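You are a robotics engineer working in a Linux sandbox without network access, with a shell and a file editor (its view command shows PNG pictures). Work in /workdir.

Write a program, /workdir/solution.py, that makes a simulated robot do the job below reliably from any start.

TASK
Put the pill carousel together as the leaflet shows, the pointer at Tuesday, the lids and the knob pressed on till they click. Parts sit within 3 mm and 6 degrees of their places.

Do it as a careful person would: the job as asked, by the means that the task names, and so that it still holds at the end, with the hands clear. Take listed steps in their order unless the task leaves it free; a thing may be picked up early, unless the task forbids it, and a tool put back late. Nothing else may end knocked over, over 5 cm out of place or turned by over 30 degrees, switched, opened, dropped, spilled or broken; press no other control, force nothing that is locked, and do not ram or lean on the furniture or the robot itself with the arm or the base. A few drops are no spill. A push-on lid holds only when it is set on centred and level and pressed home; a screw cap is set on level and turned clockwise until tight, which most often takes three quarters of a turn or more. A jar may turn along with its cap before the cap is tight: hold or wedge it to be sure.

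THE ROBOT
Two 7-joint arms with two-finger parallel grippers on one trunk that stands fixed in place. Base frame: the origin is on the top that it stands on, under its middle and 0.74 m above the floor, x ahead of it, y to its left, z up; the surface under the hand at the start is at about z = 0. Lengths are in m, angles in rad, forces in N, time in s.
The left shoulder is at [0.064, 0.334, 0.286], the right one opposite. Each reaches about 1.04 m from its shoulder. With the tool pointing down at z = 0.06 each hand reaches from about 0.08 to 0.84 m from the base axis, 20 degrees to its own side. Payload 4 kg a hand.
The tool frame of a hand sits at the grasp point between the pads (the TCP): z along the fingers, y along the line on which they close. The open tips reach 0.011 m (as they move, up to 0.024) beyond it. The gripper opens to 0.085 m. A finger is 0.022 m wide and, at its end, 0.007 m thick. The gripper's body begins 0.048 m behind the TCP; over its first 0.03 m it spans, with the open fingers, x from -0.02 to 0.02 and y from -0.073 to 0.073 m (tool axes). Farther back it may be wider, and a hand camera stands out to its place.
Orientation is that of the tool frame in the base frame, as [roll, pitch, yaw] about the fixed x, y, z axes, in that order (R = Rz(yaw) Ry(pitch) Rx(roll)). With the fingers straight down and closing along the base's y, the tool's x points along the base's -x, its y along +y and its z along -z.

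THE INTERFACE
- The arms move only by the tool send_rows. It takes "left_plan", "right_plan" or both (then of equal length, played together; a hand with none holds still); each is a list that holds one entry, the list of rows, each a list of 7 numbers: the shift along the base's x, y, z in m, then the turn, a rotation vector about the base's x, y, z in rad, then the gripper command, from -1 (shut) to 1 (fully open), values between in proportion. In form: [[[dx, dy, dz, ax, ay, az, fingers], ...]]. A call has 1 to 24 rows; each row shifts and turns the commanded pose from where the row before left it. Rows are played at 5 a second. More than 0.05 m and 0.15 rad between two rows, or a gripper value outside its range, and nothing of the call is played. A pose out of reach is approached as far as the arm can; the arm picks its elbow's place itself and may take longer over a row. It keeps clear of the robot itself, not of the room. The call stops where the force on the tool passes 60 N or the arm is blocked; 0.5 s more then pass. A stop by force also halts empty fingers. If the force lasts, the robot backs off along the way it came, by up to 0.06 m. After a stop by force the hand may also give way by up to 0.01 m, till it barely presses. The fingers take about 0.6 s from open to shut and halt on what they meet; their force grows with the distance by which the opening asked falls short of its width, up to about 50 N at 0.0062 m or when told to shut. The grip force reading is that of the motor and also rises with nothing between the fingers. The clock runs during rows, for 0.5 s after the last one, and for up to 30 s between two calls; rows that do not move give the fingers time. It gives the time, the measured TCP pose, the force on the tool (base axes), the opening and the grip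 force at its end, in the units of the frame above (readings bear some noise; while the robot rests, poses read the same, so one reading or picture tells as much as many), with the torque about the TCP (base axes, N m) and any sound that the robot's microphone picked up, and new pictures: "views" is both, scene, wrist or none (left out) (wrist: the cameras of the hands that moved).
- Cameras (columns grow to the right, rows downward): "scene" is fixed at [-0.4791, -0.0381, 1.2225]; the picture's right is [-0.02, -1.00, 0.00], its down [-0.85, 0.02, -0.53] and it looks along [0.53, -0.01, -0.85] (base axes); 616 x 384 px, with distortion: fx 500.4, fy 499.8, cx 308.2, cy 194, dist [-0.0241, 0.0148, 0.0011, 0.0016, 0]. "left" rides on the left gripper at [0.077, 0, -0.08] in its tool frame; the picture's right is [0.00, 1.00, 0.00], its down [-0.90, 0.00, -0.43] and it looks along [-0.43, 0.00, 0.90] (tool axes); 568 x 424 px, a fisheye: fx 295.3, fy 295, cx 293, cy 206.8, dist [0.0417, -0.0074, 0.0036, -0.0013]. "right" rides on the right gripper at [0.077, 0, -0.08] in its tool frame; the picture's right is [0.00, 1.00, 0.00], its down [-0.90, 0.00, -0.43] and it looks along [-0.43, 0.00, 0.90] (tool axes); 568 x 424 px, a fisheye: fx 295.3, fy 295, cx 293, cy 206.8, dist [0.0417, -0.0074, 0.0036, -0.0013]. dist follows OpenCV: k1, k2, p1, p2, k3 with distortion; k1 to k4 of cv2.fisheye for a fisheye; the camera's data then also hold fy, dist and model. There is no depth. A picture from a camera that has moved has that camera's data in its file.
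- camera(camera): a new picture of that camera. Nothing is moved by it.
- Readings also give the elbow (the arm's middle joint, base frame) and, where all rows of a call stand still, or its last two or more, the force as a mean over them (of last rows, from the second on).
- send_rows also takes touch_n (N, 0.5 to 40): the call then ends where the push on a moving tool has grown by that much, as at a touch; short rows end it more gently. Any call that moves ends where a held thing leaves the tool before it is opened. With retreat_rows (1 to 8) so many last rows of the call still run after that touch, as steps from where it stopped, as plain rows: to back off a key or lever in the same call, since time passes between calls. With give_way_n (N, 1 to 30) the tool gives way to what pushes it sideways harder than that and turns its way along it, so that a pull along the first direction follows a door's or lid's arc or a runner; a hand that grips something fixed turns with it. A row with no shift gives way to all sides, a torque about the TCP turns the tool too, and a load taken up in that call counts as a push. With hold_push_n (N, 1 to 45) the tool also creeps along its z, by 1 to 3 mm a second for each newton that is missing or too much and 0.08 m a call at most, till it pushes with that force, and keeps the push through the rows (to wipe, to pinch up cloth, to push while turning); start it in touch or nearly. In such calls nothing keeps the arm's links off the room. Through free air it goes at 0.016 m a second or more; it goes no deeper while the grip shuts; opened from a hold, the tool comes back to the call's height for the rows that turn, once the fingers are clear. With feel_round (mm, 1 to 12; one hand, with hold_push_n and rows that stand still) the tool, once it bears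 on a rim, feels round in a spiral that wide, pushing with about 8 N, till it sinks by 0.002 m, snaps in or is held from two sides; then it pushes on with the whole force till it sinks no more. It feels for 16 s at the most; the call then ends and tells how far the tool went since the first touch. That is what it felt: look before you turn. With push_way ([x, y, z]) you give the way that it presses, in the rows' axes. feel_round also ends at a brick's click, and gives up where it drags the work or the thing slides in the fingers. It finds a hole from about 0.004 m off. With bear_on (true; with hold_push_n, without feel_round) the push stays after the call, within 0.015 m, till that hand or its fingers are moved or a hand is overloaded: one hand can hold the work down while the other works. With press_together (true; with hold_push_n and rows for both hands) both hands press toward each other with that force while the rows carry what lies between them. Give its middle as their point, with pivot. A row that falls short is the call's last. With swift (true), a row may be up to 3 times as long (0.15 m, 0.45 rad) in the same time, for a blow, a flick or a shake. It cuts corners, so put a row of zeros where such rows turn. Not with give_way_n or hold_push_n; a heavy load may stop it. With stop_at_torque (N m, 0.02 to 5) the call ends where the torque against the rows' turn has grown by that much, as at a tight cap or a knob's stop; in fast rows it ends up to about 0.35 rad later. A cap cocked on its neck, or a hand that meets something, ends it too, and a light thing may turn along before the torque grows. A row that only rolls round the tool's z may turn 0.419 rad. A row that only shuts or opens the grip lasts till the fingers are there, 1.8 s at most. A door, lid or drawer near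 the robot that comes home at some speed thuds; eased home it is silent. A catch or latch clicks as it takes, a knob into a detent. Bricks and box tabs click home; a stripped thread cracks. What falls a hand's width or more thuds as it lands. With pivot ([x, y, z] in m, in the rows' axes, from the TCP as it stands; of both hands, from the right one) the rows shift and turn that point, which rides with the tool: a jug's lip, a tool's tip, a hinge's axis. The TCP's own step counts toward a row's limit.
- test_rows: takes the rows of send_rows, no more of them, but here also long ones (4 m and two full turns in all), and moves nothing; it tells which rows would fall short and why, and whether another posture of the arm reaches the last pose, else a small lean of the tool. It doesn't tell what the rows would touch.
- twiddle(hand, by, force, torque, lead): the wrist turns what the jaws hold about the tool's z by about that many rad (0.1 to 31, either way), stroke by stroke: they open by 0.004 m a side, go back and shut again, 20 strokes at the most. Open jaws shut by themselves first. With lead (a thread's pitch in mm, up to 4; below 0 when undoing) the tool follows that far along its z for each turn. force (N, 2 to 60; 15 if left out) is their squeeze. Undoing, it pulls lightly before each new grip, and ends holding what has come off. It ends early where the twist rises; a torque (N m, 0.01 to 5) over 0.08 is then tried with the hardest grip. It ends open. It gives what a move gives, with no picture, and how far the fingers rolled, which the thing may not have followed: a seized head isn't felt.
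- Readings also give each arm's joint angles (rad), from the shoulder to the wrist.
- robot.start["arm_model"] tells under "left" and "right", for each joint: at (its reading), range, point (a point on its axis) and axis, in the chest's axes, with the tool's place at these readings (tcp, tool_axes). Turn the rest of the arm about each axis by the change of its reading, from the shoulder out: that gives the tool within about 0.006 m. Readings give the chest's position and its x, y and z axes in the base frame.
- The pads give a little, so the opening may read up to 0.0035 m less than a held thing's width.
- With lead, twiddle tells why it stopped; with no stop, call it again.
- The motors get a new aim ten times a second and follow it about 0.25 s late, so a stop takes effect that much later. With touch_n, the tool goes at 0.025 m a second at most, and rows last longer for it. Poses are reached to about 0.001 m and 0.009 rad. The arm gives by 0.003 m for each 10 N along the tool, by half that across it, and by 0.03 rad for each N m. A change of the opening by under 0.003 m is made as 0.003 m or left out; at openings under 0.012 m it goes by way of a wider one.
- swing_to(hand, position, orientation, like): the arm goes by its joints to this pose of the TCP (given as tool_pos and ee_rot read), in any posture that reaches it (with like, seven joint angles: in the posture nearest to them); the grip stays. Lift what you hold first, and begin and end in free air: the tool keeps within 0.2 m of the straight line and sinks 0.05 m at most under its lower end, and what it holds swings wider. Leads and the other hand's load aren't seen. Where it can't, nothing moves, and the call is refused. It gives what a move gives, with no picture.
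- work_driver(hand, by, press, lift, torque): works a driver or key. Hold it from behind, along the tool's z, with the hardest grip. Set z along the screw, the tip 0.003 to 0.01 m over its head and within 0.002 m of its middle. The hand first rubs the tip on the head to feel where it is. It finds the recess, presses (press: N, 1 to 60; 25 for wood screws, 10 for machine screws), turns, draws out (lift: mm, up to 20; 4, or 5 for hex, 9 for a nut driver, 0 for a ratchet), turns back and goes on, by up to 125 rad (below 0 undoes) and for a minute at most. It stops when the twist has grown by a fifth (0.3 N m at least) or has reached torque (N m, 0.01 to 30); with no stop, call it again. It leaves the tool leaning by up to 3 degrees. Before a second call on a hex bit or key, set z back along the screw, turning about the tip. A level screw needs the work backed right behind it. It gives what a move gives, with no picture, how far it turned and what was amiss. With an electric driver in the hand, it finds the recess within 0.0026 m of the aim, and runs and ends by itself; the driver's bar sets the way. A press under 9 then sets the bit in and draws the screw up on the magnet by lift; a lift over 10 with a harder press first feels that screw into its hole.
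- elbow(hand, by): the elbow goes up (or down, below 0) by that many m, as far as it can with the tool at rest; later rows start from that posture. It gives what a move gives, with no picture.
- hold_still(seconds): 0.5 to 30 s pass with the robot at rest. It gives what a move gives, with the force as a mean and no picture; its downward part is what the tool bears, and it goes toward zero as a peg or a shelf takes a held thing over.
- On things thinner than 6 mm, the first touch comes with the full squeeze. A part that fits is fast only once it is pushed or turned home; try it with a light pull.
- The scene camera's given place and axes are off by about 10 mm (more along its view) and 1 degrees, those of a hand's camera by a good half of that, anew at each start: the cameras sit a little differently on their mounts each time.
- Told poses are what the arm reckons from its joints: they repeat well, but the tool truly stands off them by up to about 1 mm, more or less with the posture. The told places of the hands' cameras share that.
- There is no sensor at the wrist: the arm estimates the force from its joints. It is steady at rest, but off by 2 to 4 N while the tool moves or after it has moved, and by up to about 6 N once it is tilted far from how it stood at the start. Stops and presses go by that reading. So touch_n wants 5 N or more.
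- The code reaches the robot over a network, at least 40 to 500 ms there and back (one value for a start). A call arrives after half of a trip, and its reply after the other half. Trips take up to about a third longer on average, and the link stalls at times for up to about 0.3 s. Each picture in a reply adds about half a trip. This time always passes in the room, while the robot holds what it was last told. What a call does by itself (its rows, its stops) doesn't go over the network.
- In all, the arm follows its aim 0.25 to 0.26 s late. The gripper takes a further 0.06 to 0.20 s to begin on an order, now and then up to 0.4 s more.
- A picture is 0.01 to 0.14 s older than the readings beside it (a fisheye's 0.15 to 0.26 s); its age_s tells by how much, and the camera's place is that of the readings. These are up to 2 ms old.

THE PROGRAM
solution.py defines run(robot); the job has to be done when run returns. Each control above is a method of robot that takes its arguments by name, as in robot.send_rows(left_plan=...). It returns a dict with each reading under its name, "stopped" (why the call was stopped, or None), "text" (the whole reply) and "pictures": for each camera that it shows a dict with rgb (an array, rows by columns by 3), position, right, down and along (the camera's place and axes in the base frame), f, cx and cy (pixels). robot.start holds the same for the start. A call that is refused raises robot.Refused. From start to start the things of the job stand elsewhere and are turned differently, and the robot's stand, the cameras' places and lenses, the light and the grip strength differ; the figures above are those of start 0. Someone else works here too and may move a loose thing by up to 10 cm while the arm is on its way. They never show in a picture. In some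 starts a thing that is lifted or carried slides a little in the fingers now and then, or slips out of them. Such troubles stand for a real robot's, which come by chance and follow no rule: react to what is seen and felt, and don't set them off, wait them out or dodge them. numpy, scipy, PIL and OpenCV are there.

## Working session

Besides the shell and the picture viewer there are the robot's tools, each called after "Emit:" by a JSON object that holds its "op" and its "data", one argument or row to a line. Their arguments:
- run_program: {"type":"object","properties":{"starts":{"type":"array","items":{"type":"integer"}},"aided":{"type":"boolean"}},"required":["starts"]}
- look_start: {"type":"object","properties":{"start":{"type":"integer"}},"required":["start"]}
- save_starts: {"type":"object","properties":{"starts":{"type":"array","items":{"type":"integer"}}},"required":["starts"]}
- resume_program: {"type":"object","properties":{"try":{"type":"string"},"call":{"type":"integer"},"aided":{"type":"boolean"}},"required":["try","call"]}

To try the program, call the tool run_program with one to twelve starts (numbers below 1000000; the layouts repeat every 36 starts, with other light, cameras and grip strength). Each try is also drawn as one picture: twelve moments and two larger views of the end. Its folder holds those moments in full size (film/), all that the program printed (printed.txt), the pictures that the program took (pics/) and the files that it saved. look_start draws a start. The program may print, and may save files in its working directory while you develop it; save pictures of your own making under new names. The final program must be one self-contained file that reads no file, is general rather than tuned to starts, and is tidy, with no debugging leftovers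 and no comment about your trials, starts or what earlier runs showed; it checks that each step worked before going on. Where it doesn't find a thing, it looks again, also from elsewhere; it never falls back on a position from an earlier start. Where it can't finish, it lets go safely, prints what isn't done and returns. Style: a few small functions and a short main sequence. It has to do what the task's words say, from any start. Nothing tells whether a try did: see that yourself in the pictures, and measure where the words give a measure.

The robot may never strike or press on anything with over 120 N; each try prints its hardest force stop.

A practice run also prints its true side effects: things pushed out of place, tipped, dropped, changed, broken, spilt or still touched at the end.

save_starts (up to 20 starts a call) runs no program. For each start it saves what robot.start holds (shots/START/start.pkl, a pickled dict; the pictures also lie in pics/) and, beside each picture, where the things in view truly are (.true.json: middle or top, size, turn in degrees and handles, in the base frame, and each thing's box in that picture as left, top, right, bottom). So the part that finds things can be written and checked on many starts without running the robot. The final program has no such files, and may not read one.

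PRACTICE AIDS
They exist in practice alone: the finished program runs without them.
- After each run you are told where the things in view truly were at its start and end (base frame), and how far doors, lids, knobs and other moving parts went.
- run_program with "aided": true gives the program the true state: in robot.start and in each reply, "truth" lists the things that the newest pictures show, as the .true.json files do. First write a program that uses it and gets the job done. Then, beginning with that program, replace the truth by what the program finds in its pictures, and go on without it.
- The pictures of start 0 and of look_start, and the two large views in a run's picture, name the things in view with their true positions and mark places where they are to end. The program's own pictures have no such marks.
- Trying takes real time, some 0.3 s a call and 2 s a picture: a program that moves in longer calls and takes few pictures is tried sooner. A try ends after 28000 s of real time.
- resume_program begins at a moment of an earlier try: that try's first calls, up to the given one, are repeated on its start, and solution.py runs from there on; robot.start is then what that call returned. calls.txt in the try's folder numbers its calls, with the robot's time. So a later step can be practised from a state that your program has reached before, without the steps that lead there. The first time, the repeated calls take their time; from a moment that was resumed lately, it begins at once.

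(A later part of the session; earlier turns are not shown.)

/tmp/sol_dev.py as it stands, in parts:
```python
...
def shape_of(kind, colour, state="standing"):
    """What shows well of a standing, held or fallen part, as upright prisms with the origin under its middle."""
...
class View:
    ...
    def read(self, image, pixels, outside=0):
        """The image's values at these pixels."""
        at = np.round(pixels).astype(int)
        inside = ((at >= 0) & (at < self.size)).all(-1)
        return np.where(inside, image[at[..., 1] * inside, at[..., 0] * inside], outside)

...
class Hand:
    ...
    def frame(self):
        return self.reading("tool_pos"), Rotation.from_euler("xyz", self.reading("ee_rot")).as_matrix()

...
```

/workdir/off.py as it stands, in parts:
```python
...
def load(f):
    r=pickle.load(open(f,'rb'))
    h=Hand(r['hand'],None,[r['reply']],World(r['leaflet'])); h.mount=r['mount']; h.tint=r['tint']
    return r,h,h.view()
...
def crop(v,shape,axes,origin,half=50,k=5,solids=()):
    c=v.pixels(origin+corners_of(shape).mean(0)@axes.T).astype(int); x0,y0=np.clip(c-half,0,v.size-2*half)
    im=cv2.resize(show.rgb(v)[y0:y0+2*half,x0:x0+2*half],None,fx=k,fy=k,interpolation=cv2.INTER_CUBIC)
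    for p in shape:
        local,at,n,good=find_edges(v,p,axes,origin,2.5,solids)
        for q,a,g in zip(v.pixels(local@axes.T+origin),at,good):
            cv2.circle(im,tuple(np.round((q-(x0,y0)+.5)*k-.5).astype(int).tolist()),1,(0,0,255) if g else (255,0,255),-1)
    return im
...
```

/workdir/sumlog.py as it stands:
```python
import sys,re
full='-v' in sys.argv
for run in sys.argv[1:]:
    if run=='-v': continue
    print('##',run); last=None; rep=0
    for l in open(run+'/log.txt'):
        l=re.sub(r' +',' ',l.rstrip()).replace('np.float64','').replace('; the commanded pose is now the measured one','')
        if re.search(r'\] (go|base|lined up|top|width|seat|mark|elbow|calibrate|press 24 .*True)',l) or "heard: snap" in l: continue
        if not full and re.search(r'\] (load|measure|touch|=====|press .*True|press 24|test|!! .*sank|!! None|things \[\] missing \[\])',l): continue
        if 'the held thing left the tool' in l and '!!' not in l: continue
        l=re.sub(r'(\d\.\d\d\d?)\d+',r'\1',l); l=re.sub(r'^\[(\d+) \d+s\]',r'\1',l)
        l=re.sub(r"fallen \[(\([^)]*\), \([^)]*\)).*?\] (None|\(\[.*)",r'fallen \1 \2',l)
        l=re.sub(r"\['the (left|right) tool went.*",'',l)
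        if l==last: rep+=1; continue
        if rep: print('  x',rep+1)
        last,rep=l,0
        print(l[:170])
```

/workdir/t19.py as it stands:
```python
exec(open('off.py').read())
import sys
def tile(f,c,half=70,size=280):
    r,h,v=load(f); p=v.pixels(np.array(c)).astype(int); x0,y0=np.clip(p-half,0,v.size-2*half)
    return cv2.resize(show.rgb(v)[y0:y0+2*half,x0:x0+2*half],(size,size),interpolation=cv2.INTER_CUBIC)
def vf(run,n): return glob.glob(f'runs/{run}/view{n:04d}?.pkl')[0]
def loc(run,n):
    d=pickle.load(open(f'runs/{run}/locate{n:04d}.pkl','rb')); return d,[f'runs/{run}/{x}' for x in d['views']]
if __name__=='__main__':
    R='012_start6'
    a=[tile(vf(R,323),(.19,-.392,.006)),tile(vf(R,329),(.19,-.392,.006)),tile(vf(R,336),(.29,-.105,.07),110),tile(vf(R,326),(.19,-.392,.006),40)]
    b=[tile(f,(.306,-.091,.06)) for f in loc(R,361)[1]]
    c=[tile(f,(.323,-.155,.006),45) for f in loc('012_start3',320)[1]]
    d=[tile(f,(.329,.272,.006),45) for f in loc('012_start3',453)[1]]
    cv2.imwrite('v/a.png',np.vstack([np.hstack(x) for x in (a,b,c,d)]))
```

Emit:
{"op": "run_program", "data": {
  "starts": [10,12,13,15,16,17,18,19],
  "aided": true
}}

```text
start 10: the program ran to its end; ended at 741 s after 504 calls; force stops 0; side effects: none; picture: runs/016_start10/film.png
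truly, at the start (base frame, m): carousel base middle [0.3, -0.08, 0.04], turned -90.0 degrees; red pill pot middle [0.288, 0.298, 0.021], turned -33.0 degrees; orange pill pot middle [0.32, 0.15, 0.021], turned 106.0 degrees; yellow pill pot middle [0.547, 0.307, 0.021], turned -33.0 degrees; green pill pot middle [0.372, 0.406, 0.021], turned -100.0 degrees; blue pill pot middle [0.464, -0.029, 0.021], turned -17.0 degrees; purple pill pot middle [0.074, 0.094, 0.021], turned -143.0 degrees; pink pill pot middle [0.1, -0.013, 0.021], turned -154.0 degrees; grey column middle [0.39, 0.139, 0.023], turned 137.0 degrees; black pointer middle [0.547, -0.492, 0.005], turned -11.0 degrees; red lid middle [0.225, -0.368, 0.006], turned -113.0 degrees; orange lid middle [0.448, -0.248, 0.006], turned -160.0 degrees; yellow lid middle [0.357, -0.257, 0.006], turned -103.0 degrees; green lid middle [0.375, -0.538, 0.006], turned 72.0 degrees; blue lid middle [0.144, -0.171, 0.006], turned -108.0 degrees; purple lid middle [0.338, -0.419, 0.006], turned -54.0 degrees
truly, at the end (base frame, m): carousel base middle [0.301, -0.083, 0.04], turned -91.0 degrees; red pill pot middle [0.315, -0.147, 0.037], turned 148.0 degrees; orange pill pot middle [0.26, -0.134, 0.037], turned 46.0 degrees; yellow pill pot middle [0.235, -0.082, 0.037], turned -93.0 degrees; green pill pot middle [0.261, -0.031, 0.037], turned 169.0 degrees; blue pill pot middle [0.317, -0.019, 0.037], turned -121.0 degrees; purple pill pot middle [0.361, -0.055, 0.037], turned 172.0 degrees; pink pill pot middle [0.361, -0.112, 0.037], turned -122.0 degrees; grey column middle [0.301, -0.083, 0.039], turned 122.0 degrees; black pointer middle [0.285, -0.082, 0.067], turned -93.0 degrees; red lid middle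 [0.315, -0.147, 0.056], turned -68.0 degrees; orange lid middle [0.26, -0.134, 0.056], turned -130.0 degrees; yellow lid middle [0.235, -0.082, 0.056], turned -14.0 degrees; green lid middle [0.261, -0.031, 0.056], turned -137.0 degrees; blue lid middle [0.317, -0.019, 0.056], turned -18.0 degrees; purple lid middle [0.361, -0.055, 0.056], turned 66.0 degrees
real 917 cpu 28

start 12: the program ran to its end; ended at 688 s after 451 calls; force stops 0; side effects: none; picture: runs/016_start12/film.png
truly, at the start (base frame, m): carousel base middle [0.229, 0.109, 0.04], turned -10.0 degrees; red pill pot middle [0.369, 0.305, 0.021], turned -17.0 degrees; orange pill pot middle [0.405, 0.195, 0.021], turned 149.0 degrees; yellow pill pot middle [0.387, 0.406, 0.021], turned -5.0 degrees; green pill pot middle [0.176, 0.568, 0.021], turned 110.0 degrees; blue pill pot middle [0.162, 0.417, 0.021], turned 141.0 degrees; purple pill pot middle [0.343, 0.582, 0.021], turned -126.0 degrees; pink pill pot middle [0.292, 0.334, 0.021], turned -37.0 degrees; grey column middle [0.46, 0.096, 0.023], turned 178.0 degrees; black pointer middle [0.329, -0.338, 0.005], turned -85.0 degrees; red lid middle [0.227, -0.203, 0.006], turned -37.0 degrees; orange lid middle [0.411, -0.068, 0.006], turned -80.0 degrees; yellow lid middle [0.288, -0.073, 0.006], turned -44.0 degrees; green lid middle [0.378, -0.277, 0.006], turned -158.0 degrees; blue lid middle [0.138, -0.123, 0.006], turned 137.0 degrees; purple lid middle [0.446, -0.129, 0.006], turned -90.0 degrees
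truly, at the end (base frame, m): carousel base middle [0.229, 0.108, 0.04], turned -10.0 degrees; red pill pot middle [0.295, 0.111, 0.037], turned -62.0 degrees; orange pill pot middle [0.273, 0.059, 0.037], turned 104.0 degrees; yellow pill pot middle [0.217, 0.044, 0.037], turned -65.0 degrees; green pill pot middle [0.171, 0.077, 0.037], turned -39.0 degrees; blue pill pot middle [0.168, 0.134, 0.037], turned 5.0 degrees; purple pill pot middle [0.211, 0.172, 0.037], turned 173.0 degrees; pink pill pot middle [0.267, 0.161, 0.037], turned -68.0 degrees; grey column middle [0.229, 0.108, 0.039], turned 162.0 degrees; black pointer middle [0.225, 0.093, 0.067], turned -14.0 degrees; red lid middle [0.295, 0.111, 0.056], turned -22.0 degrees; orange lid middle [0.273, 0.059, 0.056], turned 9.0 degrees; yellow lid middle [0.217, 0.044, 0.056], turned -29.0 degrees; green lid middle [0.171, 0.077, 0.056], turned -98.0 degrees; blue lid middle [0.168, 0.134, 0.056], turned 136.0 degrees; purple lid middle [0.211, 0.172, 0.056], turned -15.0 degrees
real 843 cpu 15

start 13: the program ran to its end; ended at 767 s after 501 calls; force stops 0; side effects: none; picture: runs/016_start13/film.png
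truly, at the start (base frame, m): carousel base middle [0.289, 0.123, 0.04], turned -85.0 degrees; red pill pot middle [0.293, 0.373, 0.021], turned -46.0 degrees; orange pill pot middle [0.227, 0.356, 0.021], turned -140.0 degrees; yellow pill pot middle [0.375, 0.43, 0.021], turned 28.0 degrees; green pill pot middle [0.319, 0.283, 0.021], turned -76.0 degrees; blue pill pot middle [0.452, 0.228, 0.021], turned 161.0 degrees; purple pill pot middle [0.292, 0.535, 0.021], turned 20.0 degrees; pink pill pot middle [0.249, 0.283, 0.021], turned 167.0 degrees; grey column middle [0.516, 0.304, 0.023], turned -44.0 degrees; black pointer middle [0.353, -0.261, 0.005], turned 160.0 degrees; red lid middle [0.154, -0.173, 0.006], turned -148.0 degrees; orange lid middle [0.444, -0.036, 0.006], turned -3.0 degrees; yellow lid middle [0.309, -0.065, 0.006], turned 115.0 degrees; green lid middle [0.261, -0.153, 0.006], turned -4.0 degrees; blue lid middle [0.168, -0.061, 0.006], turned 104.0 degrees; purple lid middle [0.384, -0.174, 0.006], turned -81.0 degrees
truly, at the end (base frame, m): carousel base middle [0.287, 0.127, 0.04], turned -85.0 degrees; red pill pot middle [0.307, 0.063, 0.037], turned -108.0 degrees; orange pill pot middle [0.25, 0.072, 0.037], turned 160.0 degrees; yellow pill pot middle [0.221, 0.121, 0.037], turned 44.0 degrees; green pill pot middle [0.241, 0.175, 0.037], turned -76.0 degrees; blue pill pot middle [0.296, 0.192, 0.037], turned -169.0 degrees; purple pill pot middle [0.344, 0.161, 0.037], turned -56.0 degrees; pink pill pot middle [0.349, 0.103, 0.037], turned 93.0 degrees; grey column middle [0.286, 0.126, 0.039], turned -82.0 degrees; black pointer middle [0.27, 0.125, 0.067], turned -85.0 degrees; red lid middle [0.307, 0.063,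 0.056], turned -120.0 degrees; orange lid middle [0.25, 0.072, 0.056], turned 86.0 degrees; yellow lid middle [0.221, 0.121, 0.056], turned 145.0 degrees; green lid middle [0.241, 0.175, 0.056], turned -46.0 degrees; blue lid middle [0.296, 0.192, 0.056], turned 73.0 degrees; purple lid middle [0.344, 0.161, 0.056], turned -21.0 degrees
real 949 cpu 21

start 15: the program ran to its end; ended at 617 s after 431 calls; force stops 0; side effects: none; picture: runs/016_start15/film.png
truly, at the start (base frame, m): carousel base middle [0.333, -0.008, 0.04], turned 1.0 degrees; red pill pot middle [0.169, 0.317, 0.021], turned 89.0 degrees; orange pill pot middle [0.341, 0.207, 0.021], turned 53.0 degrees; yellow pill pot middle [0.428, 0.145, 0.021], turned 154.0 degrees; green pill pot middle [0.275, 0.32, 0.021], turned 92.0 degrees; blue pill pot middle [0.161, 0.156, 0.021], turned 154.0 degrees; purple pill pot middle [0.372, 0.464, 0.021], turned 64.0 degrees; pink pill pot middle [0.519, 0.314, 0.021], turned -73.0 degrees; grey column middle [0.488, 0.431, 0.023], turned 90.0 degrees; black pointer middle [0.464, -0.403, 0.005], turned -125.0 degrees; red lid middle [0.263, -0.254, 0.006], turned -75.0 degrees; orange lid middle [0.404, -0.167, 0.006], turned -101.0 degrees; yellow lid middle [0.313, -0.177, 0.006], turned -93.0 degrees; green lid middle [0.472, -0.296, 0.006], turned 51.0 degrees; blue lid middle [0.151, -0.051, 0.006], turned -125.0 degrees; purple lid middle [0.398, -0.235, 0.006], turned -103.0 degrees
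truly, at the end (base frame, m): carousel base middle [0.334, -0.009, 0.04], turned 1.0 degrees; red pill pot middle [0.398, 0.008, 0.037], turned 62.0 degrees; orange pill pot middle [0.387, -0.048, 0.037], turned 23.0 degrees; yellow pill pot middle [0.336, -0.075, 0.037], turned -146.0 degrees; green pill pot middle [0.284, -0.051, 0.037], turned 17.0 degrees; blue pill pot middle [0.27, 0.005, 0.037], turned 93.0 degrees; purple pill pot middle [0.304, 0.05, 0.037], turned -11.0 degrees; pink pill pot middle [0.362, 0.052, 0.037], turned -149.0 degrees; grey column middle [0.334, -0.009, 0.039], turned 28.0 degrees; black pointer middle [0.335, -0.025, 0.067], turned 3.0 degrees; red lid middle [0.398, 0.008, 0.056], turned -1.0 degrees; orange lid middle [0.387, -0.048, 0.056], turned -26.0 degrees; yellow lid middle [0.336, -0.075, 0.056], turned -32.0 degrees; green lid middle [0.284, -0.051, 0.056], turned 96.0 degrees; blue lid middle [0.27, 0.005, 0.056], turned -95.0 degrees; purple lid middle [0.304, 0.05, 0.056], turned -58.0 degrees
real 727 cpu 15

start 16: the program ran to its end; ended at 736 s after 499 calls; force stops 0; side effects: none; picture: runs/016_start16/film.png
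truly, at the start (base frame, m): carousel base middle [0.266, 0.029, 0.04], turned -88.0 degrees; red pill pot middle [0.458, 0.008, 0.021], turned 62.0 degrees; orange pill pot middle [0.442, 0.25, 0.021], turned 135.0 degrees; yellow pill pot middle [0.498, 0.388, 0.021], turned -24.0 degrees; green pill pot middle [0.307, 0.38, 0.021], turned 53.0 degrees; blue pill pot middle [0.388, 0.185, 0.021], turned 0.0 degrees; purple pill pot middle [0.134, 0.198, 0.021], turned -75.0 degrees; pink pill pot middle [0.381, 0.475, 0.021], turned 102.0 degrees; grey column middle [0.309, 0.181, 0.023], turned 21.0 degrees; black pointer middle [0.491, -0.309, 0.005], turned 65.0 degrees; red lid middle [0.166, -0.246, 0.006], turned -73.0 degrees; orange lid middle [0.436, -0.096, 0.006], turned -56.0 degrees; yellow lid middle [0.273, -0.172, 0.006], turned -85.0 degrees; green lid middle [0.334, -0.324, 0.006], turned 15.0 degrees; blue lid middle [0.173, -0.123, 0.006], turned -96.0 degrees; purple lid middle [0.359, -0.199, 0.006], turned -159.0 degrees
truly, at the end (base frame, m): carousel base middle [0.267, 0.028, 0.04], turned -88.0 degrees; red pill pot middle [0.284, -0.036, 0.037], turned -28.0 degrees; orange pill pot middle [0.227, -0.025, 0.037], turned 74.0 degrees; yellow pill pot middle [0.201, 0.025, 0.037], turned -129.0 degrees; blue pill pot middle [0.28, 0.093, 0.037], turned 16.0 degrees; purple pill pot middle [0.325, 0.058, 0.037], turned -105.0 degrees; pink pill pot middle [0.328, 0.001, 0.037], turned 12.0 degrees; grey column middle [0.267, 0.028, 0.039], turned 21.0 degrees; black pointer middle [0.251, 0.028, 0.067], turned -90.0 degrees; red lid middle [0.284, -0.036, 0.056], turned 19.0 degrees; orange lid middle [0.227, -0.025, 0.056],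 turned -25.0 degrees; yellow lid middle [0.201, 0.025, 0.056], turned -54.0 degrees; green lid middle [0.225, 0.079, 0.056], turned 119.0 degrees; blue lid middle [0.28, 0.093, 0.056], turned -7.0 degrees; purple lid middle [0.325, 0.058, 0.056], turned -130.0 degrees; pink lid middle [0.328, 0.001, 0.056], turned -74.0 degrees
real 900 cpu 25

start 17: the program ran to its end; ended at 970 s after 556 calls; force stops 0; side effects: none; picture: runs/016_start17/film.png
truly, at the start (base frame, m): carousel base middle [0.302, 0.143, 0.04], turned -179.0 degrees; red pill pot middle [0.253, 0.455, 0.021], turned 78.0 degrees; orange pill pot middle [0.501, 0.418, 0.021], turned -150.0 degrees; yellow pill pot middle [0.357, 0.375, 0.021], turned -7.0 degrees; green pill pot middle [0.28, 0.343, 0.021], turned 134.0 degrees; blue pill pot middle [0.432, 0.295, 0.021], turned 8.0 degrees; purple pill pot middle [0.171, 0.407, 0.021], turned 82.0 degrees; pink pill pot middle [0.441, 0.605, 0.021], turned -8.0 degrees; grey column middle [0.436, 0.541, 0.023], turned -18.0 degrees; black pointer middle [0.442, -0.206, 0.005], turned 14.0 degrees; red lid middle [0.105, -0.03, 0.006], turned 43.0 degrees; orange lid middle [0.431, -0.027, 0.006], turned -31.0 degrees; yellow lid middle [0.35, -0.043, 0.006], turned -38.0 degrees; green lid middle [0.406, -0.323, 0.006], turned 0.0 degrees; blue lid middle [0.2, -0.069, 0.006], turned -5.0 degrees; purple lid middle [0.339, -0.166, 0.006], turned -73.0 degrees
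truly, at the end (base frame, m): carousel base middle [0.303, 0.143, 0.04], turned -179.0 degrees; red pill pot middle [0.239, 0.128, 0.037], turned 46.0 degrees; orange pill pot middle [0.251, 0.184, 0.037], turned -76.0 degrees; yellow pill pot middle [0.303, 0.209, 0.037], turned -37.0 degrees; green pill pot middle [0.355, 0.185, 0.037], turned 104.0 degrees; blue pill pot middle [0.368, 0.129, 0.037], turned -22.0 degrees; purple pill pot middle [0.333, 0.085, 0.037], turned 1.0 degrees; pink pill pot middle [0.275, 0.083, 0.037], turned -98.0 degrees; grey column middle [0.303, 0.144, 0.039], turned -7.0 degrees; black pointer middle [0.303, 0.16, 0.067], turned -180.0 degrees; red lid middle [0.239, 0.128, 0.056], turned -16.0 degrees; orange lid middle [0.251, 0.184, 0.056], turned 59.0 degrees; yellow lid middle [0.303, 0.209, 0.056], turned -19.0 degrees; green lid middle [0.355, 0.185, 0.056], turned 60.0 degrees; blue lid middle [0.368, 0.129, 0.056], turned 85.0 degrees; purple lid middle [0.333, 0.085, 0.056], turned 10.0 degrees
real 1127 cpu 48

start 18: the program ran to its end; ended at 736 s after 462 calls; force stops 0; side effects: none; picture: runs/016_start18/film.png
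truly, at the start (base frame, m): carousel base middle [0.263, -0.086, 0.04], turned -93.0 degrees; red pill pot middle [0.281, 0.175, 0.021], turned 113.0 degrees; orange pill pot middle [0.264, 0.101, 0.021], turned 165.0 degrees; yellow pill pot middle [0.234, 0.272, 0.021], turned -64.0 degrees; green pill pot middle [0.381, 0.357, 0.021], turned -34.0 degrees; blue pill pot middle [0.469, 0.048, 0.021], turned -128.0 degrees; purple pill pot middle [0.147, 0.117, 0.021], turned -178.0 degrees; pink pill pot middle [0.309, 0.291, 0.021], turned -71.0 degrees; grey column middle [0.412, 0.026, 0.023], turned -4.0 degrees; black pointer middle [0.483, -0.363, 0.005], turned -56.0 degrees; red lid middle [0.047, -0.225, 0.006], turned 122.0 degrees; orange lid middle [0.43, -0.211, 0.006], turned -157.0 degrees; yellow lid middle [0.277, -0.261, 0.006], turned 136.0 degrees; green lid middle [0.344, -0.468, 0.006], turned 14.0 degrees; blue lid middle [0.158, -0.262, 0.006], turned -12.0 degrees; purple lid middle [0.358, -0.248, 0.006], turned -110.0 degrees
truly, at the end (base frame, m): carousel base middle [0.262, -0.084, 0.04], turned -94.0 degrees; red pill pot middle [0.272, -0.15, 0.037], turned 114.0 degrees; orange pill pot middle [0.217, -0.134, 0.037], turned -150.0 degrees; yellow pill pot middle [0.196, -0.081, 0.037], turned -165.0 degrees; green pill pot middle [0.224, -0.03, 0.037], turned -108.0 degrees; blue pill pot middle [0.281, -0.021, 0.037], turned -128.0 degrees; purple pill pot middle [0.323, -0.059, 0.037], turned -179.0 degrees; pink pill pot middle [0.32, -0.116, 0.037], turned -130.0 degrees; grey column middle [0.262, -0.085, 0.039], turned -1.0 degrees; black pointer middle [0.246, -0.083, 0.067], turned -94.0 degrees; red lid middle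 [0.272, -0.15, 0.056], turned 152.0 degrees; orange lid middle [0.217, -0.134, 0.056], turned -127.0 degrees; yellow lid middle [0.196, -0.081, 0.056], turned 45.0 degrees; green lid middle [0.224, -0.03, 0.056], turned 134.0 degrees; blue lid middle [0.281, -0.021, 0.056], turned 48.0 degrees; purple lid middle [0.323, -0.059, 0.056], turned -35.0 degrees
real 874 cpu 17

start 19: the program ran to its end; ended at 724 s after 514 calls; force stops 0; side effects: none; picture: runs/016_start19/film.png
truly, at the start (base frame, m): carousel base middle [0.3, 0.02, 0.04], turned -90.0 degrees; red pill pot middle [0.206, 0.402, 0.021], turned -137.0 degrees; orange pill pot middle [0.304, 0.207, 0.021], turned 22.0 degrees; yellow pill pot middle [0.365, 0.392, 0.021], turned 148.0 degrees; green pill pot middle [0.372, 0.476, 0.021], turned -59.0 degrees; blue pill pot middle [0.38, 0.237, 0.021], turned 146.0 degrees; purple pill pot middle [0.215, 0.246, 0.021], turned -127.0 degrees; pink pill pot middle [0.068, 0.178, 0.021], turned -174.0 degrees; grey column middle [0.186, 0.323, 0.023], turned -105.0 degrees; black pointer middle [0.491, -0.27, 0.005], turned -162.0 degrees; red lid middle [0.092, -0.234, 0.006], turned 85.0 degrees; orange lid middle [0.412, -0.191, 0.006], turned 23.0 degrees; yellow lid middle [0.321, -0.137, 0.006], turned -91.0 degrees; green lid middle [0.453, -0.388, 0.006], turned -76.0 degrees; blue lid middle [0.186, -0.188, 0.006], turned 67.0 degrees; purple lid middle [0.316, -0.232, 0.006], turned 50.0 degrees
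truly, at the end (base frame, m): carousel base middle [0.299, 0.019, 0.04], turned -90.0 degrees; red pill pot middle [0.314, -0.046, 0.037], turned -165.0 degrees; orange pill pot middle [0.258, -0.032, 0.037], turned -8.0 degrees; yellow pill pot middle [0.234, 0.019, 0.037], turned 148.0 degrees; green pill pot middle [0.259, 0.071, 0.037], turned -120.0 degrees; blue pill pot middle [0.314, 0.083, 0.037], turned 71.0 degrees; purple pill pot middle [0.359, 0.048, 0.037], turned -127.0 degrees; pink pill pot middle [0.359, -0.01, 0.037], turned 129.0 degrees; grey column middle [0.299, 0.019, 0.039], turned -120.0 degrees; black pointer middle [0.283, 0.02, 0.067], turned -93.0 degrees; red lid middle [0.314, -0.046, 0.056], turned 27.0 degrees; orange lid middle [0.258, -0.032, 0.056], turned 84.0 degrees; yellow lid middle [0.234, 0.019, 0.056], turned 15.0 degrees; green lid middle [0.259, 0.071, 0.056], turned 74.0 degrees; blue lid middle [0.314, 0.083, 0.056], turned 20.0 degrees; purple lid middle [0.359, 0.048, 0.056], turned 108.0 degrees
real 905 cpu 20
```

```bash
cd /workdir; python3 sumlog.py runs/016_start1* | cut -c1-200
```

```text
## runs/016_start10
144 feel [-4.643 -8.369 8.968] [-0.4 0.1 10.4] 
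154 feel [-0.176 -1.149 9.348] [-1.3 -1. 7.6] 
red pot: it does not go in
pink pot: the fingers missed it
201 fallen (0.48, 6), (0.47, 174) ([0.08, -0.09, 0.02], [0.0, 0.04], -152.0, 0)
201 located 0.478 [ 0.087 -0.09 0.019] [ 0. -0. 1.]
213 fallen (0.57, 3), (0.57, 177) ([0.08, -0.09, 0.02], [0.0, 0.04], -152.0, 0)
213 located 0.566 [ 0.088 -0.097 0.020] [ 0. -0. 1.]
orange lid: it has to be taken another way
488 pointer [0.003 0.005 6.671] 0.466 [0.39, 0.4, 0.43, 0.45, 0.47]
488 check True -2.742 ([0.28, -0.08, 0.06], [0.06, 0.07], -93.0, 0) ([0.30, -0.08, 0.04], [0.0, 0.08], -91.0, 0)
502 pointer [0.001 0.000 3.126] 0.741 [0.44, 0.48, 0.67, 0.73, 0.74]
502 check True -0.002 ([0.28, -0.08, 0.06], [0.06, 0.07], -93.0, 0) ([0.30, -0.08, 0.04], [0.0, 0.08], -91.0, 0)
## runs/016_start12
413 feel [-0.349 -0.361 -0.309] [-2.3 -1.8 0. ] 
449 pointer [-0.000 0.000 4.489] 0.741 [0.42, 0.45, 0.46, 0.52, 0.74]
449 check True -0.047 ([0.22, 0.09, 0.06], [0.06, 0.07], -14.0, 0) ([0.22, 0.10, 0.04], [0.0, 0.08], -10.0, 0)
## runs/016_start13
55 things [('grey', 'column', [0.03, 0.26], (0.9)), ('grey', 'column', [-0.07, 0.26], (0.2))] missing []
71 feel [ 0.548 2.036 -6.282] [-2.3 -7.2 7.9] 
100 feel [-0.412 1.162 -0.389] [0.2 0.6 3.5] 
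green lid: it has slipped in the fingers
green lid: row 1 steps farther than a row can; nothing moved
270 fallen (0.7, 177), (0.7, 3) ([0.12, 0.21, 0.00], [0.0, 0.01], 72.0, 0)
270 located 0.69 [0.120 0.21 0.005] [0. 0. 1.]
498 pointer [-0.000 0.000 3.219] 0.680 [0.48, 0.52, 0.6, 0.67, 0.68]
498 check True -0.004 ([0.27, 0.12, 0.06], [0.06, 0.07], -85.0, 0) ([0.28, 0.12, 0.04], [0.0, 0.08], -85.0, 0)
## runs/016_start15
57 things [('white', 'knob', [0.13, -0.03], (0.3))] missing []
429 pointer [0.000 0.000 4.751] 0.704 [0.53, 0.57, 0.67, 0.7, 0.7]
429 check True 0.013 ([0.33, -0.02, 0.06], [0.06, 0.07], 3.0, 0) ([0.33, -0.00, 0.04], [0.0, 0.08], 1.0, 0)
## runs/016_start16
orange lid: the fingers missed it
306 fallen (0.96, 179), (0.96, 178) ([0.37, -0.12, 0.00], [0.0, 0.01], -55.0, 0)
306 located 0.96 [ 0.377 -0.123 0.00 ] [ 0. -0. 1.]
318 fallen (0.98, 0), (0.98, 180) ([0.37, -0.12, 0.00], [0.0, 0.01], -55.0, 0)
318 located 0.977 [ 0.378 -0.123 0.005] [ 0. -0. 1.]
497 pointer [0.000 0.000 9.45 ] 0.796 [0.68, 0.68, 0.75, 0.76, 0.8]
497 check True -0.005 ([0.25, 0.02, 0.06], [0.06, 0.07], -90.0, 0) ([0.26, 0.02, 0.04], [0.0, 0.08], -88.0, 0)
## runs/016_start17
61 !! stopped in row 16 (left hand): the held thing left the tool []
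76 fallen (0.79, 91), (0.77, 90) ([0.45, 0.11, 0.01], [-0.00, 0.02], 148.0, 90)
76 located 0.790 [0.457 0.11 0.011] [-0.529 -0.848 0.009]
92 fallen (0.86, 90), (0.86, 90) ([0.45, 0.11, 0.01], [-0.00, 0.02], 148.0, 90)
92 located 0.85 [0.456 0.115 0.011] [0.524 0.851 0.00 ]
124 fallen (0.85, 180), (0.85, 0) ([0.3, -0.27, 0.02], [0.0, 0.04], 8.0, 180)
124 located 0.853 [ 0.299 -0.27 0.023] [0. 0. 1.]
blue pot: the fingers missed it
290 fallen (0.68, 2), (0.68, 178) ([0.50, 0.35, 0.02], [0.0, 0.04], 8.0, 0)
290 located 0.682 [0.501 0.355 0.020] [ 0. -0. 1.]
303 fallen (0.76, 1), (0.76, 179) ([0.50, 0.35, 0.02], [0.0, 0.04], 8.0, 0)
303 located 0.755 [0.500 0.355 0.020] [0. 0. 1.]
green lid: the right hand did not get there: out of reach
yellow lid: the right hand did not get there: out of reach
orange lid: the right hand did not get there: out of reach
554 pointer [ 0.000 -0. 1.593] 0.746 [0.4, 0.42, 0.73, 0.75, 0.75]
554 check True 0.013 ([0.30, 0.16, 0.06], [0.06, 0.07], -180.0, 0) ([0.30, 0.14, 0.04], [0.0, 0.08], -179.0, 0)
## runs/016_start18
407 feel [-1.602 0.612 -1.330] [ 1.4 -1.1 0.3] 
442 pointer [-0.000 -0.000 8.681] 0.444 [0.39, 0.39, 0.41, 0.42, 0.44]
442 check True None ([0.24, -0.08, 0.06], [0.06, 0.07], -94.0, 0) ([0.26, -0.08, 0.04], [0.0, 0.08], -94.0, 0)
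445 pointer [-0.000 -0.000 6.637] 0.463 [0.38, 0.41, 0.42, 0.46, 0.46]
445 check True -2.725 ([0.24, -0.08, 0.06], [0.06, 0.07], -94.0, 0) ([0.26, -0.08, 0.04], [0.0, 0.08], -94.0, 0)
460 pointer [ 0.000 -0. 9.343] 0.701 [0.44, 0.46, 0.68, 0.69, 0.7]
460 check True -0.019 ([0.24, -0.08, 0.06], [0.06, 0.07], -94.0, 0) ([0.26, -0.08, 0.04], [0.0, 0.08], -94.0, 0)
## runs/016_start19
150 feel [ 2.336 2.173 10.907] [-2.4 1.6 8. ] 
162 feel [ 2.89 0.147 11.383] [-1.4 3.1 9.2] 
red pot: it does not go in
red lid: it is not where it was
481 pointer [-0.000 -0. 6.201] 0.492 [0.37, 0.39, 0.42, 0.49, 0.49]
481 check True 3.066 ([0.28, 0.02, 0.06], [0.06, 0.07], -93.0, 0) ([0.29, 0.01, 0.04], [0.0, 0.08], -90.0, 0)
493 pointer [-0.000 -0.000 6.220] 0.623 [0.36, 0.37, 0.53, 0.54, 0.62]
493 check True 3.082 ([0.28, 0.02, 0.06], [0.06, 0.07], -93.0, 0) ([0.29, 0.01, 0.04], [0.0, 0.08], -90.0, 0)
505 pointer [0. 0.000 3.112] 0.6 [0.49, 0.49, 0.53, 0.57, 0.6]
505 check True -0.027 ([0.28, 0.02, 0.06], [0.06, 0.07], -93.0, 0) ([0.29, 0.01, 0.04], [0.0, 0.08], -90.0, 0)
508 pointer [-0.000 0.000 3.102] 0.657 [0.38, 0.38, 0.6, 0.65, 0.66]
508 check True -0.038 ([0.28, 0.02, 0.06], [0.06, 0.07], -93.0, 0) ([0.29, 0.01, 0.04], [0.0, 0.08], -90.0, 0)
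511 pointer [0.000 0.000 3.098] 0.647 [0.39, 0.46, 0.49, 0.62, 0.65]
511 check True -0.041 ([0.28, 0.02, 0.06], [0.06, 0.07], -93.0, 0) ([0.29, 0.01, 0.04], [0.0, 0.08], -90.0, 0)
```

```bash
cd /workdir; L(){ awk -v a=$2 -v b=$3 '{n=substr($1,2)+0; if (substr($1,1,1)=="[") last=n; if (last>=a && last<=b) print}' runs/016_start$1/log.txt | sed 's/np.float64//g; s/  */ /g' | cut -c1-210; echo; }; L 10 128 178; L 19 134 186; L 13 56 82
```

```text
[128 186s] base [ 0.3011 -0.0789 0.0002 3.1425] 0.8304
[128 186s] measure [ 0.2598 -0.1309 0.016 ] [ 0.0009 -0.0006 -0. ] 0.5316 ([0.259, -0.131, 0.037], [0.016, 0.058], 46.0, 0)
[128 186s] ===== pot red
[129 186s] go left 0.7881 [ 0.3089 0.3097 0.1091 0.2618 -0.3 ] 0.1292
[131 190s] measure [0.2821 0.2962 0. ] [ 0.0064 0.0022 -0. ] 0.618 ([0.288, 0.298, 0.021], [0.0, 0.042], -33.0, 0)
[134 194s] width 0.0352 0.032 17.1 [0.5242 0.9369 0.6762]
[136 196s] go left 2.021 [ 0.3425 -0.1283 0.1002 3.6652 -0.3 ] 0.1012
[139 203s] load [ 7.7538 0. 42.5059] [-4.8585 0.0892 3.4212] 0.9024 [-1.701 0.5874 0.0318] 0.6905 -0.0 [7.7, 0.4, 42.9, 0]
[139 203s] base [ 0.3001 -0.0793 0.0004 3.1427] 0.8413
[142 206s] lined up 1 [ 0.2566 -0.1696 4.6685]
[143 208s] touch [-0.1434 -0.4696 9.9685] [ 1.4 -2.4 0.9]
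[144 220s] feel [-4.6434 -8.3696 8.9685] [-0.4 0.1 10.4] ['the left tool went since the first touch: [-0.0046, -0.0075, -0.001]']
[146 223s] elbow 0.0909 0.0317 0.513
[147 223s] go left 1.7386 [ 0.3415 -0.1288 0.1002 3.6652 -0.3 ] 0.136
[149 225s] load [ 2.8954 0.0892 45.9271] [-3.9228 0.0671 1.7301] 0.7174 [-2.0047 0.2175 0.0132] 0.5909 -0.0 [7.9, 0.3, 42.3, 3]
[149 225s] base [ 0.3007 -0.0823 0.0007 3.1313] 0.8632
[152 228s] lined up 1 [-0.2769 -0.0498 5.1483]
[153 230s] touch [ 0.0231 -0.2498 9.3483] [ 0.8 -0.7 1.5]
[154 247s] feel [-0.1769 -1.1498 9.3483] [-1.3 -1. 7.6] ['the left tool went since the first touch: [-0.0003, -0.0006, -0.0001]']
red pot: it does not go in
[157 249s] go left 0.4454 [ 0.2039 0.1088 0.1022 4.1888 -0.3 ] 0.1401
[163 259s] go left 0.3914 [0.2103 0.1197 0.1129 4.4506 0. ] 0.1129
[165 262s] measure [ 0.2103 0.1197 -0. ] [-0.0032 -0.0064 0. ] 0.8182 ([0.206, 0.113, 0.021], [0.0, 0.042], -166.0, 0)
[168 266s] width 0.0361 0.032 16.2 [-0.1157 -0.3639 0.4112]
[170 268s] go left 1.401 [ 0.3452 -0.1297 0.1009 3.6652 0.003 ] 0.1012
[173 273s] load [-0.5113 0. 43.2981] [-1.8447 0.9735 1.1648] 0.7955 [-0.82 0.9207 0.0401] 0.8095 -0.0 [0.3, 0.5, 43.6, 0]
[173 273s] base [ 0.3012 -0.0822 0.0008 3.1308] 0.921
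[176 276s] lined up 1 [ 0.1713 -0.0643 5.258 ]
[177 279s] touch [ 0.0713 0.1357 -0.142 ] [1.9 0.2 0.1]

[134 189s] measure [0.198 0.3987 0. ] [ 0.0071 0.0039 -0. ] 0.6023 ([0.206, 0.402, 0.021], [0.0, 0.042], -137.0, 0)
[137 193s] width 0.0348 0.032 17.2 [ 0.0272 -0.0884 -0.193 ]
[139 196s] elbow -0.1183 -0.0661 0.4499
[140 196s] go left 2.4035 [ 0.2877 -0.0441 0.1147 0. -0.548 ] 0.1147
[142 202s] load [14.4745 0. 38.6123] [-6.5383 -0.4635 4.6858] 0.7959 [-1.9767 -1.3213 0.0071] 0.5319 -0.0 [14.6, -0.2, 39.1, 0]
[142 202s] base [ 0.3002 0.0205 -0. 3.1437] 0.7226
[148 208s] lined up 4 [0.1367 0.2736 0.8076]
[149 209s] touch [ 0.1367 -0.1264 11.6076] [-0.1 0.9 0.7]
[150 226s] feel [ 2.3367 2.1736 10.9076] [-2.4 1.6 8. ] ['the left tool went since the first touch: [0.0022, 0.0023, -0.0006]']
[152 228s] go left 2.2164 [ 0.2878 -0.0442 0.1147 0. -0.548 ] 0.133
[154 230s] load [ 7.9363 -0.4635 43.2981] [-0.1235 -0.218 -0.8386] 0.5918 [-0.9186 0.1691 0.0036] 0.625 0.0 [14.3, -0.2, 39.1, 1]
[154 230s] base [ 0.3002 0.0204 -0.0001 3.1453] 0.7652
[160 236s] lined up 4 [-0.21 0.0472 0.0831]
[161 237s] touch [-0.21 0.4472 11.5831] [-0.8 0.4 1.6]
[162 255s] feel [ 2.89 0.1472 11.3831] [-1.4 3.1 9.2] ['the left tool went since the first touch: [0.0032, -0.0004, 0.0]']
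red pot: it does not go in
[165 256s] go left 0.4711 [ 0.1342 -0.0985 0.0987 5.7596 -0.548 ] 0.1366
[171 265s] go left 0.0325 [ 0.1208 -0.0904 0.1129 5.4978 0. ] 0.1129
[173 268s] measure [ 0.1208 -0.0904 -0. ] [ 0.0077 -0.0034 0. ] 0.6705 ([0.128, -0.095, 0.021], [0.0, 0.042], 164.0, 0)
[176 272s] width 0.0359 0.032 21.4 [-0.2939 0.0923 0.6112]
[178 273s] go left 1.534 [ 0.2815 -0.0352 0.1169 6.0214 -0.002 ] 0.1169
[180 276s] load [ 0.3607 0. 43.4991] [-1.7003 -1.4915 1.5073] 0.7727 [-0.3448 -1.4907 0.0449] 0.7674 0.0 [0.5, 0.2, 43.6, 0]
[180 276s] base [0.2997 0.0206 0.0001 3.1435] 0.8218
[186 282s] lined up 4 [ 0.318 0.4225 -0.344 ]

[56 90s] go left 0.1567 [0.5157 0.3047 0.1158 4.4506 0. ] 0.2962
[58 99s] measure [0.5163 0.3005 0. ] [0.0017 0.0037 0. ] 0.6466 ([0.516, 0.304, 0.023], [0.0, 0.046], -44.0, 0)
[61 103s] width 0.0228 0.02 20.1 [ 0.004 0.398 -0.0723]
[63 105s] go left 1.5789 [0.3182 0.1408 0.1418 3.6652 0. ] 0.1421
[65 109s] load [ 0.3856 0. 45.7001] [ 10.3346 -0.489 -11.9525] 0.5692 [-1.7089 -1.4162 -0.0176] 0.7667 -0.0 [0.8, 0.1, 45.3, 0]
[65 109s] base [0.2901 0.1224 0.0001 3.2228] 0.9356
[69 113s] lined up 2 [-0.2518 0.1368 3.4175]
[70 118s] touch [ 0.2482 0.3368 23.0175] [ 3.7 -3.3 0.1]
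[71 136s] feel [ 0.5482 2.0368 -6.2825] [-2.3 -7.2 7.9] ['the left tool went since the first touch: [-0.0001, 0.002, -0.0061]']
[73 140s] elbow 0.0699 0.0369 0.4365
[74 140s] go left 1.5032 [0.3204 0.1399 0.1418 3.6652 0. ] 0.1418
[76 142s] load [-1.3232 -1.4162 45.6825] [ 2.0248 0.2899 -6.6716] 0.8772 [-4.0503 -0.0386 -0.0437] 0.4211 0.0 [1.8, 0.1, 39.0, 0]
[76 142s] base [0.2876 0.1274 0.0001 3.2217] 0.9429
[79 145s] lined up 1 [-0.1651 -0.1529 4.989 ]
[81 152s] touch [ 0.6349 -0.0529 0.489 ] [2.6 0.3 3. ]
```

```bash
cd /workdir; cat t29.py; cat > t41.py <<'E'
exec(open('t19.py').read().split("if __name__")[0])
ims=[]
for run,n in [('016_start10',139),('016_start19',142),('016_start13',65),('016_start10',173)]:
    r,h,v=load(vf(run,n)); L=r['load']; tcp,ax=h.frame(); k,c=L['part']
    sh=shape_of(k,c,'held'); sh[0]=sh[0]._replace(edges='top side foot')
    ims.append(crop(v,sh,ax@L['axes'],tcp+ax@L['foot'],95,4))
cv2.imwrite('v/a.png',np.vstack([np.hstack(ims[:2]),np.hstack(ims[2:])]))
E
python3 t41.py
```

```text
import re,sys,numpy as np
np.set_printoptions(precision=1,suppress=True)
num=lambda s:[float(x) for x in re.findall(r'-?\d+\.?\d*(?:e-?\d+)?',s)]
for run in sys.argv[1:]:
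    L=open(run+'/log.txt').read().split('\n'); print('##',run[5:]); go=None
    for i,l in enumerate(L):
        if '=====' in l: part=l.split('=====')[1]
        if '] go ' in l: go=l.split()[3][0],num(l.split('] go')[1])[5]
        if '] load' in l and '] load' not in L[i+1] and 'None' not in l:
            n=num(l.split('] load')[1]); foot=np.array(n[:3]); true=np.array(n[-4:-1]); kept=np.array(n[3:6] if len(n)<15 else n[7:10])
            if 'pointer' in part: continue
            if abs(go[1])>.1 or '-a' in sys.argv[0]: print(part,go,'hover err',(foot-true)[[0,2]],'inhand err',(foot+kept-true)[:2],end=' |')
            else: print('%s%.1f/%.1f'%(go[0],(foot-true)[0],(foot+kept-true)[0]),end=' ')
    print()
```

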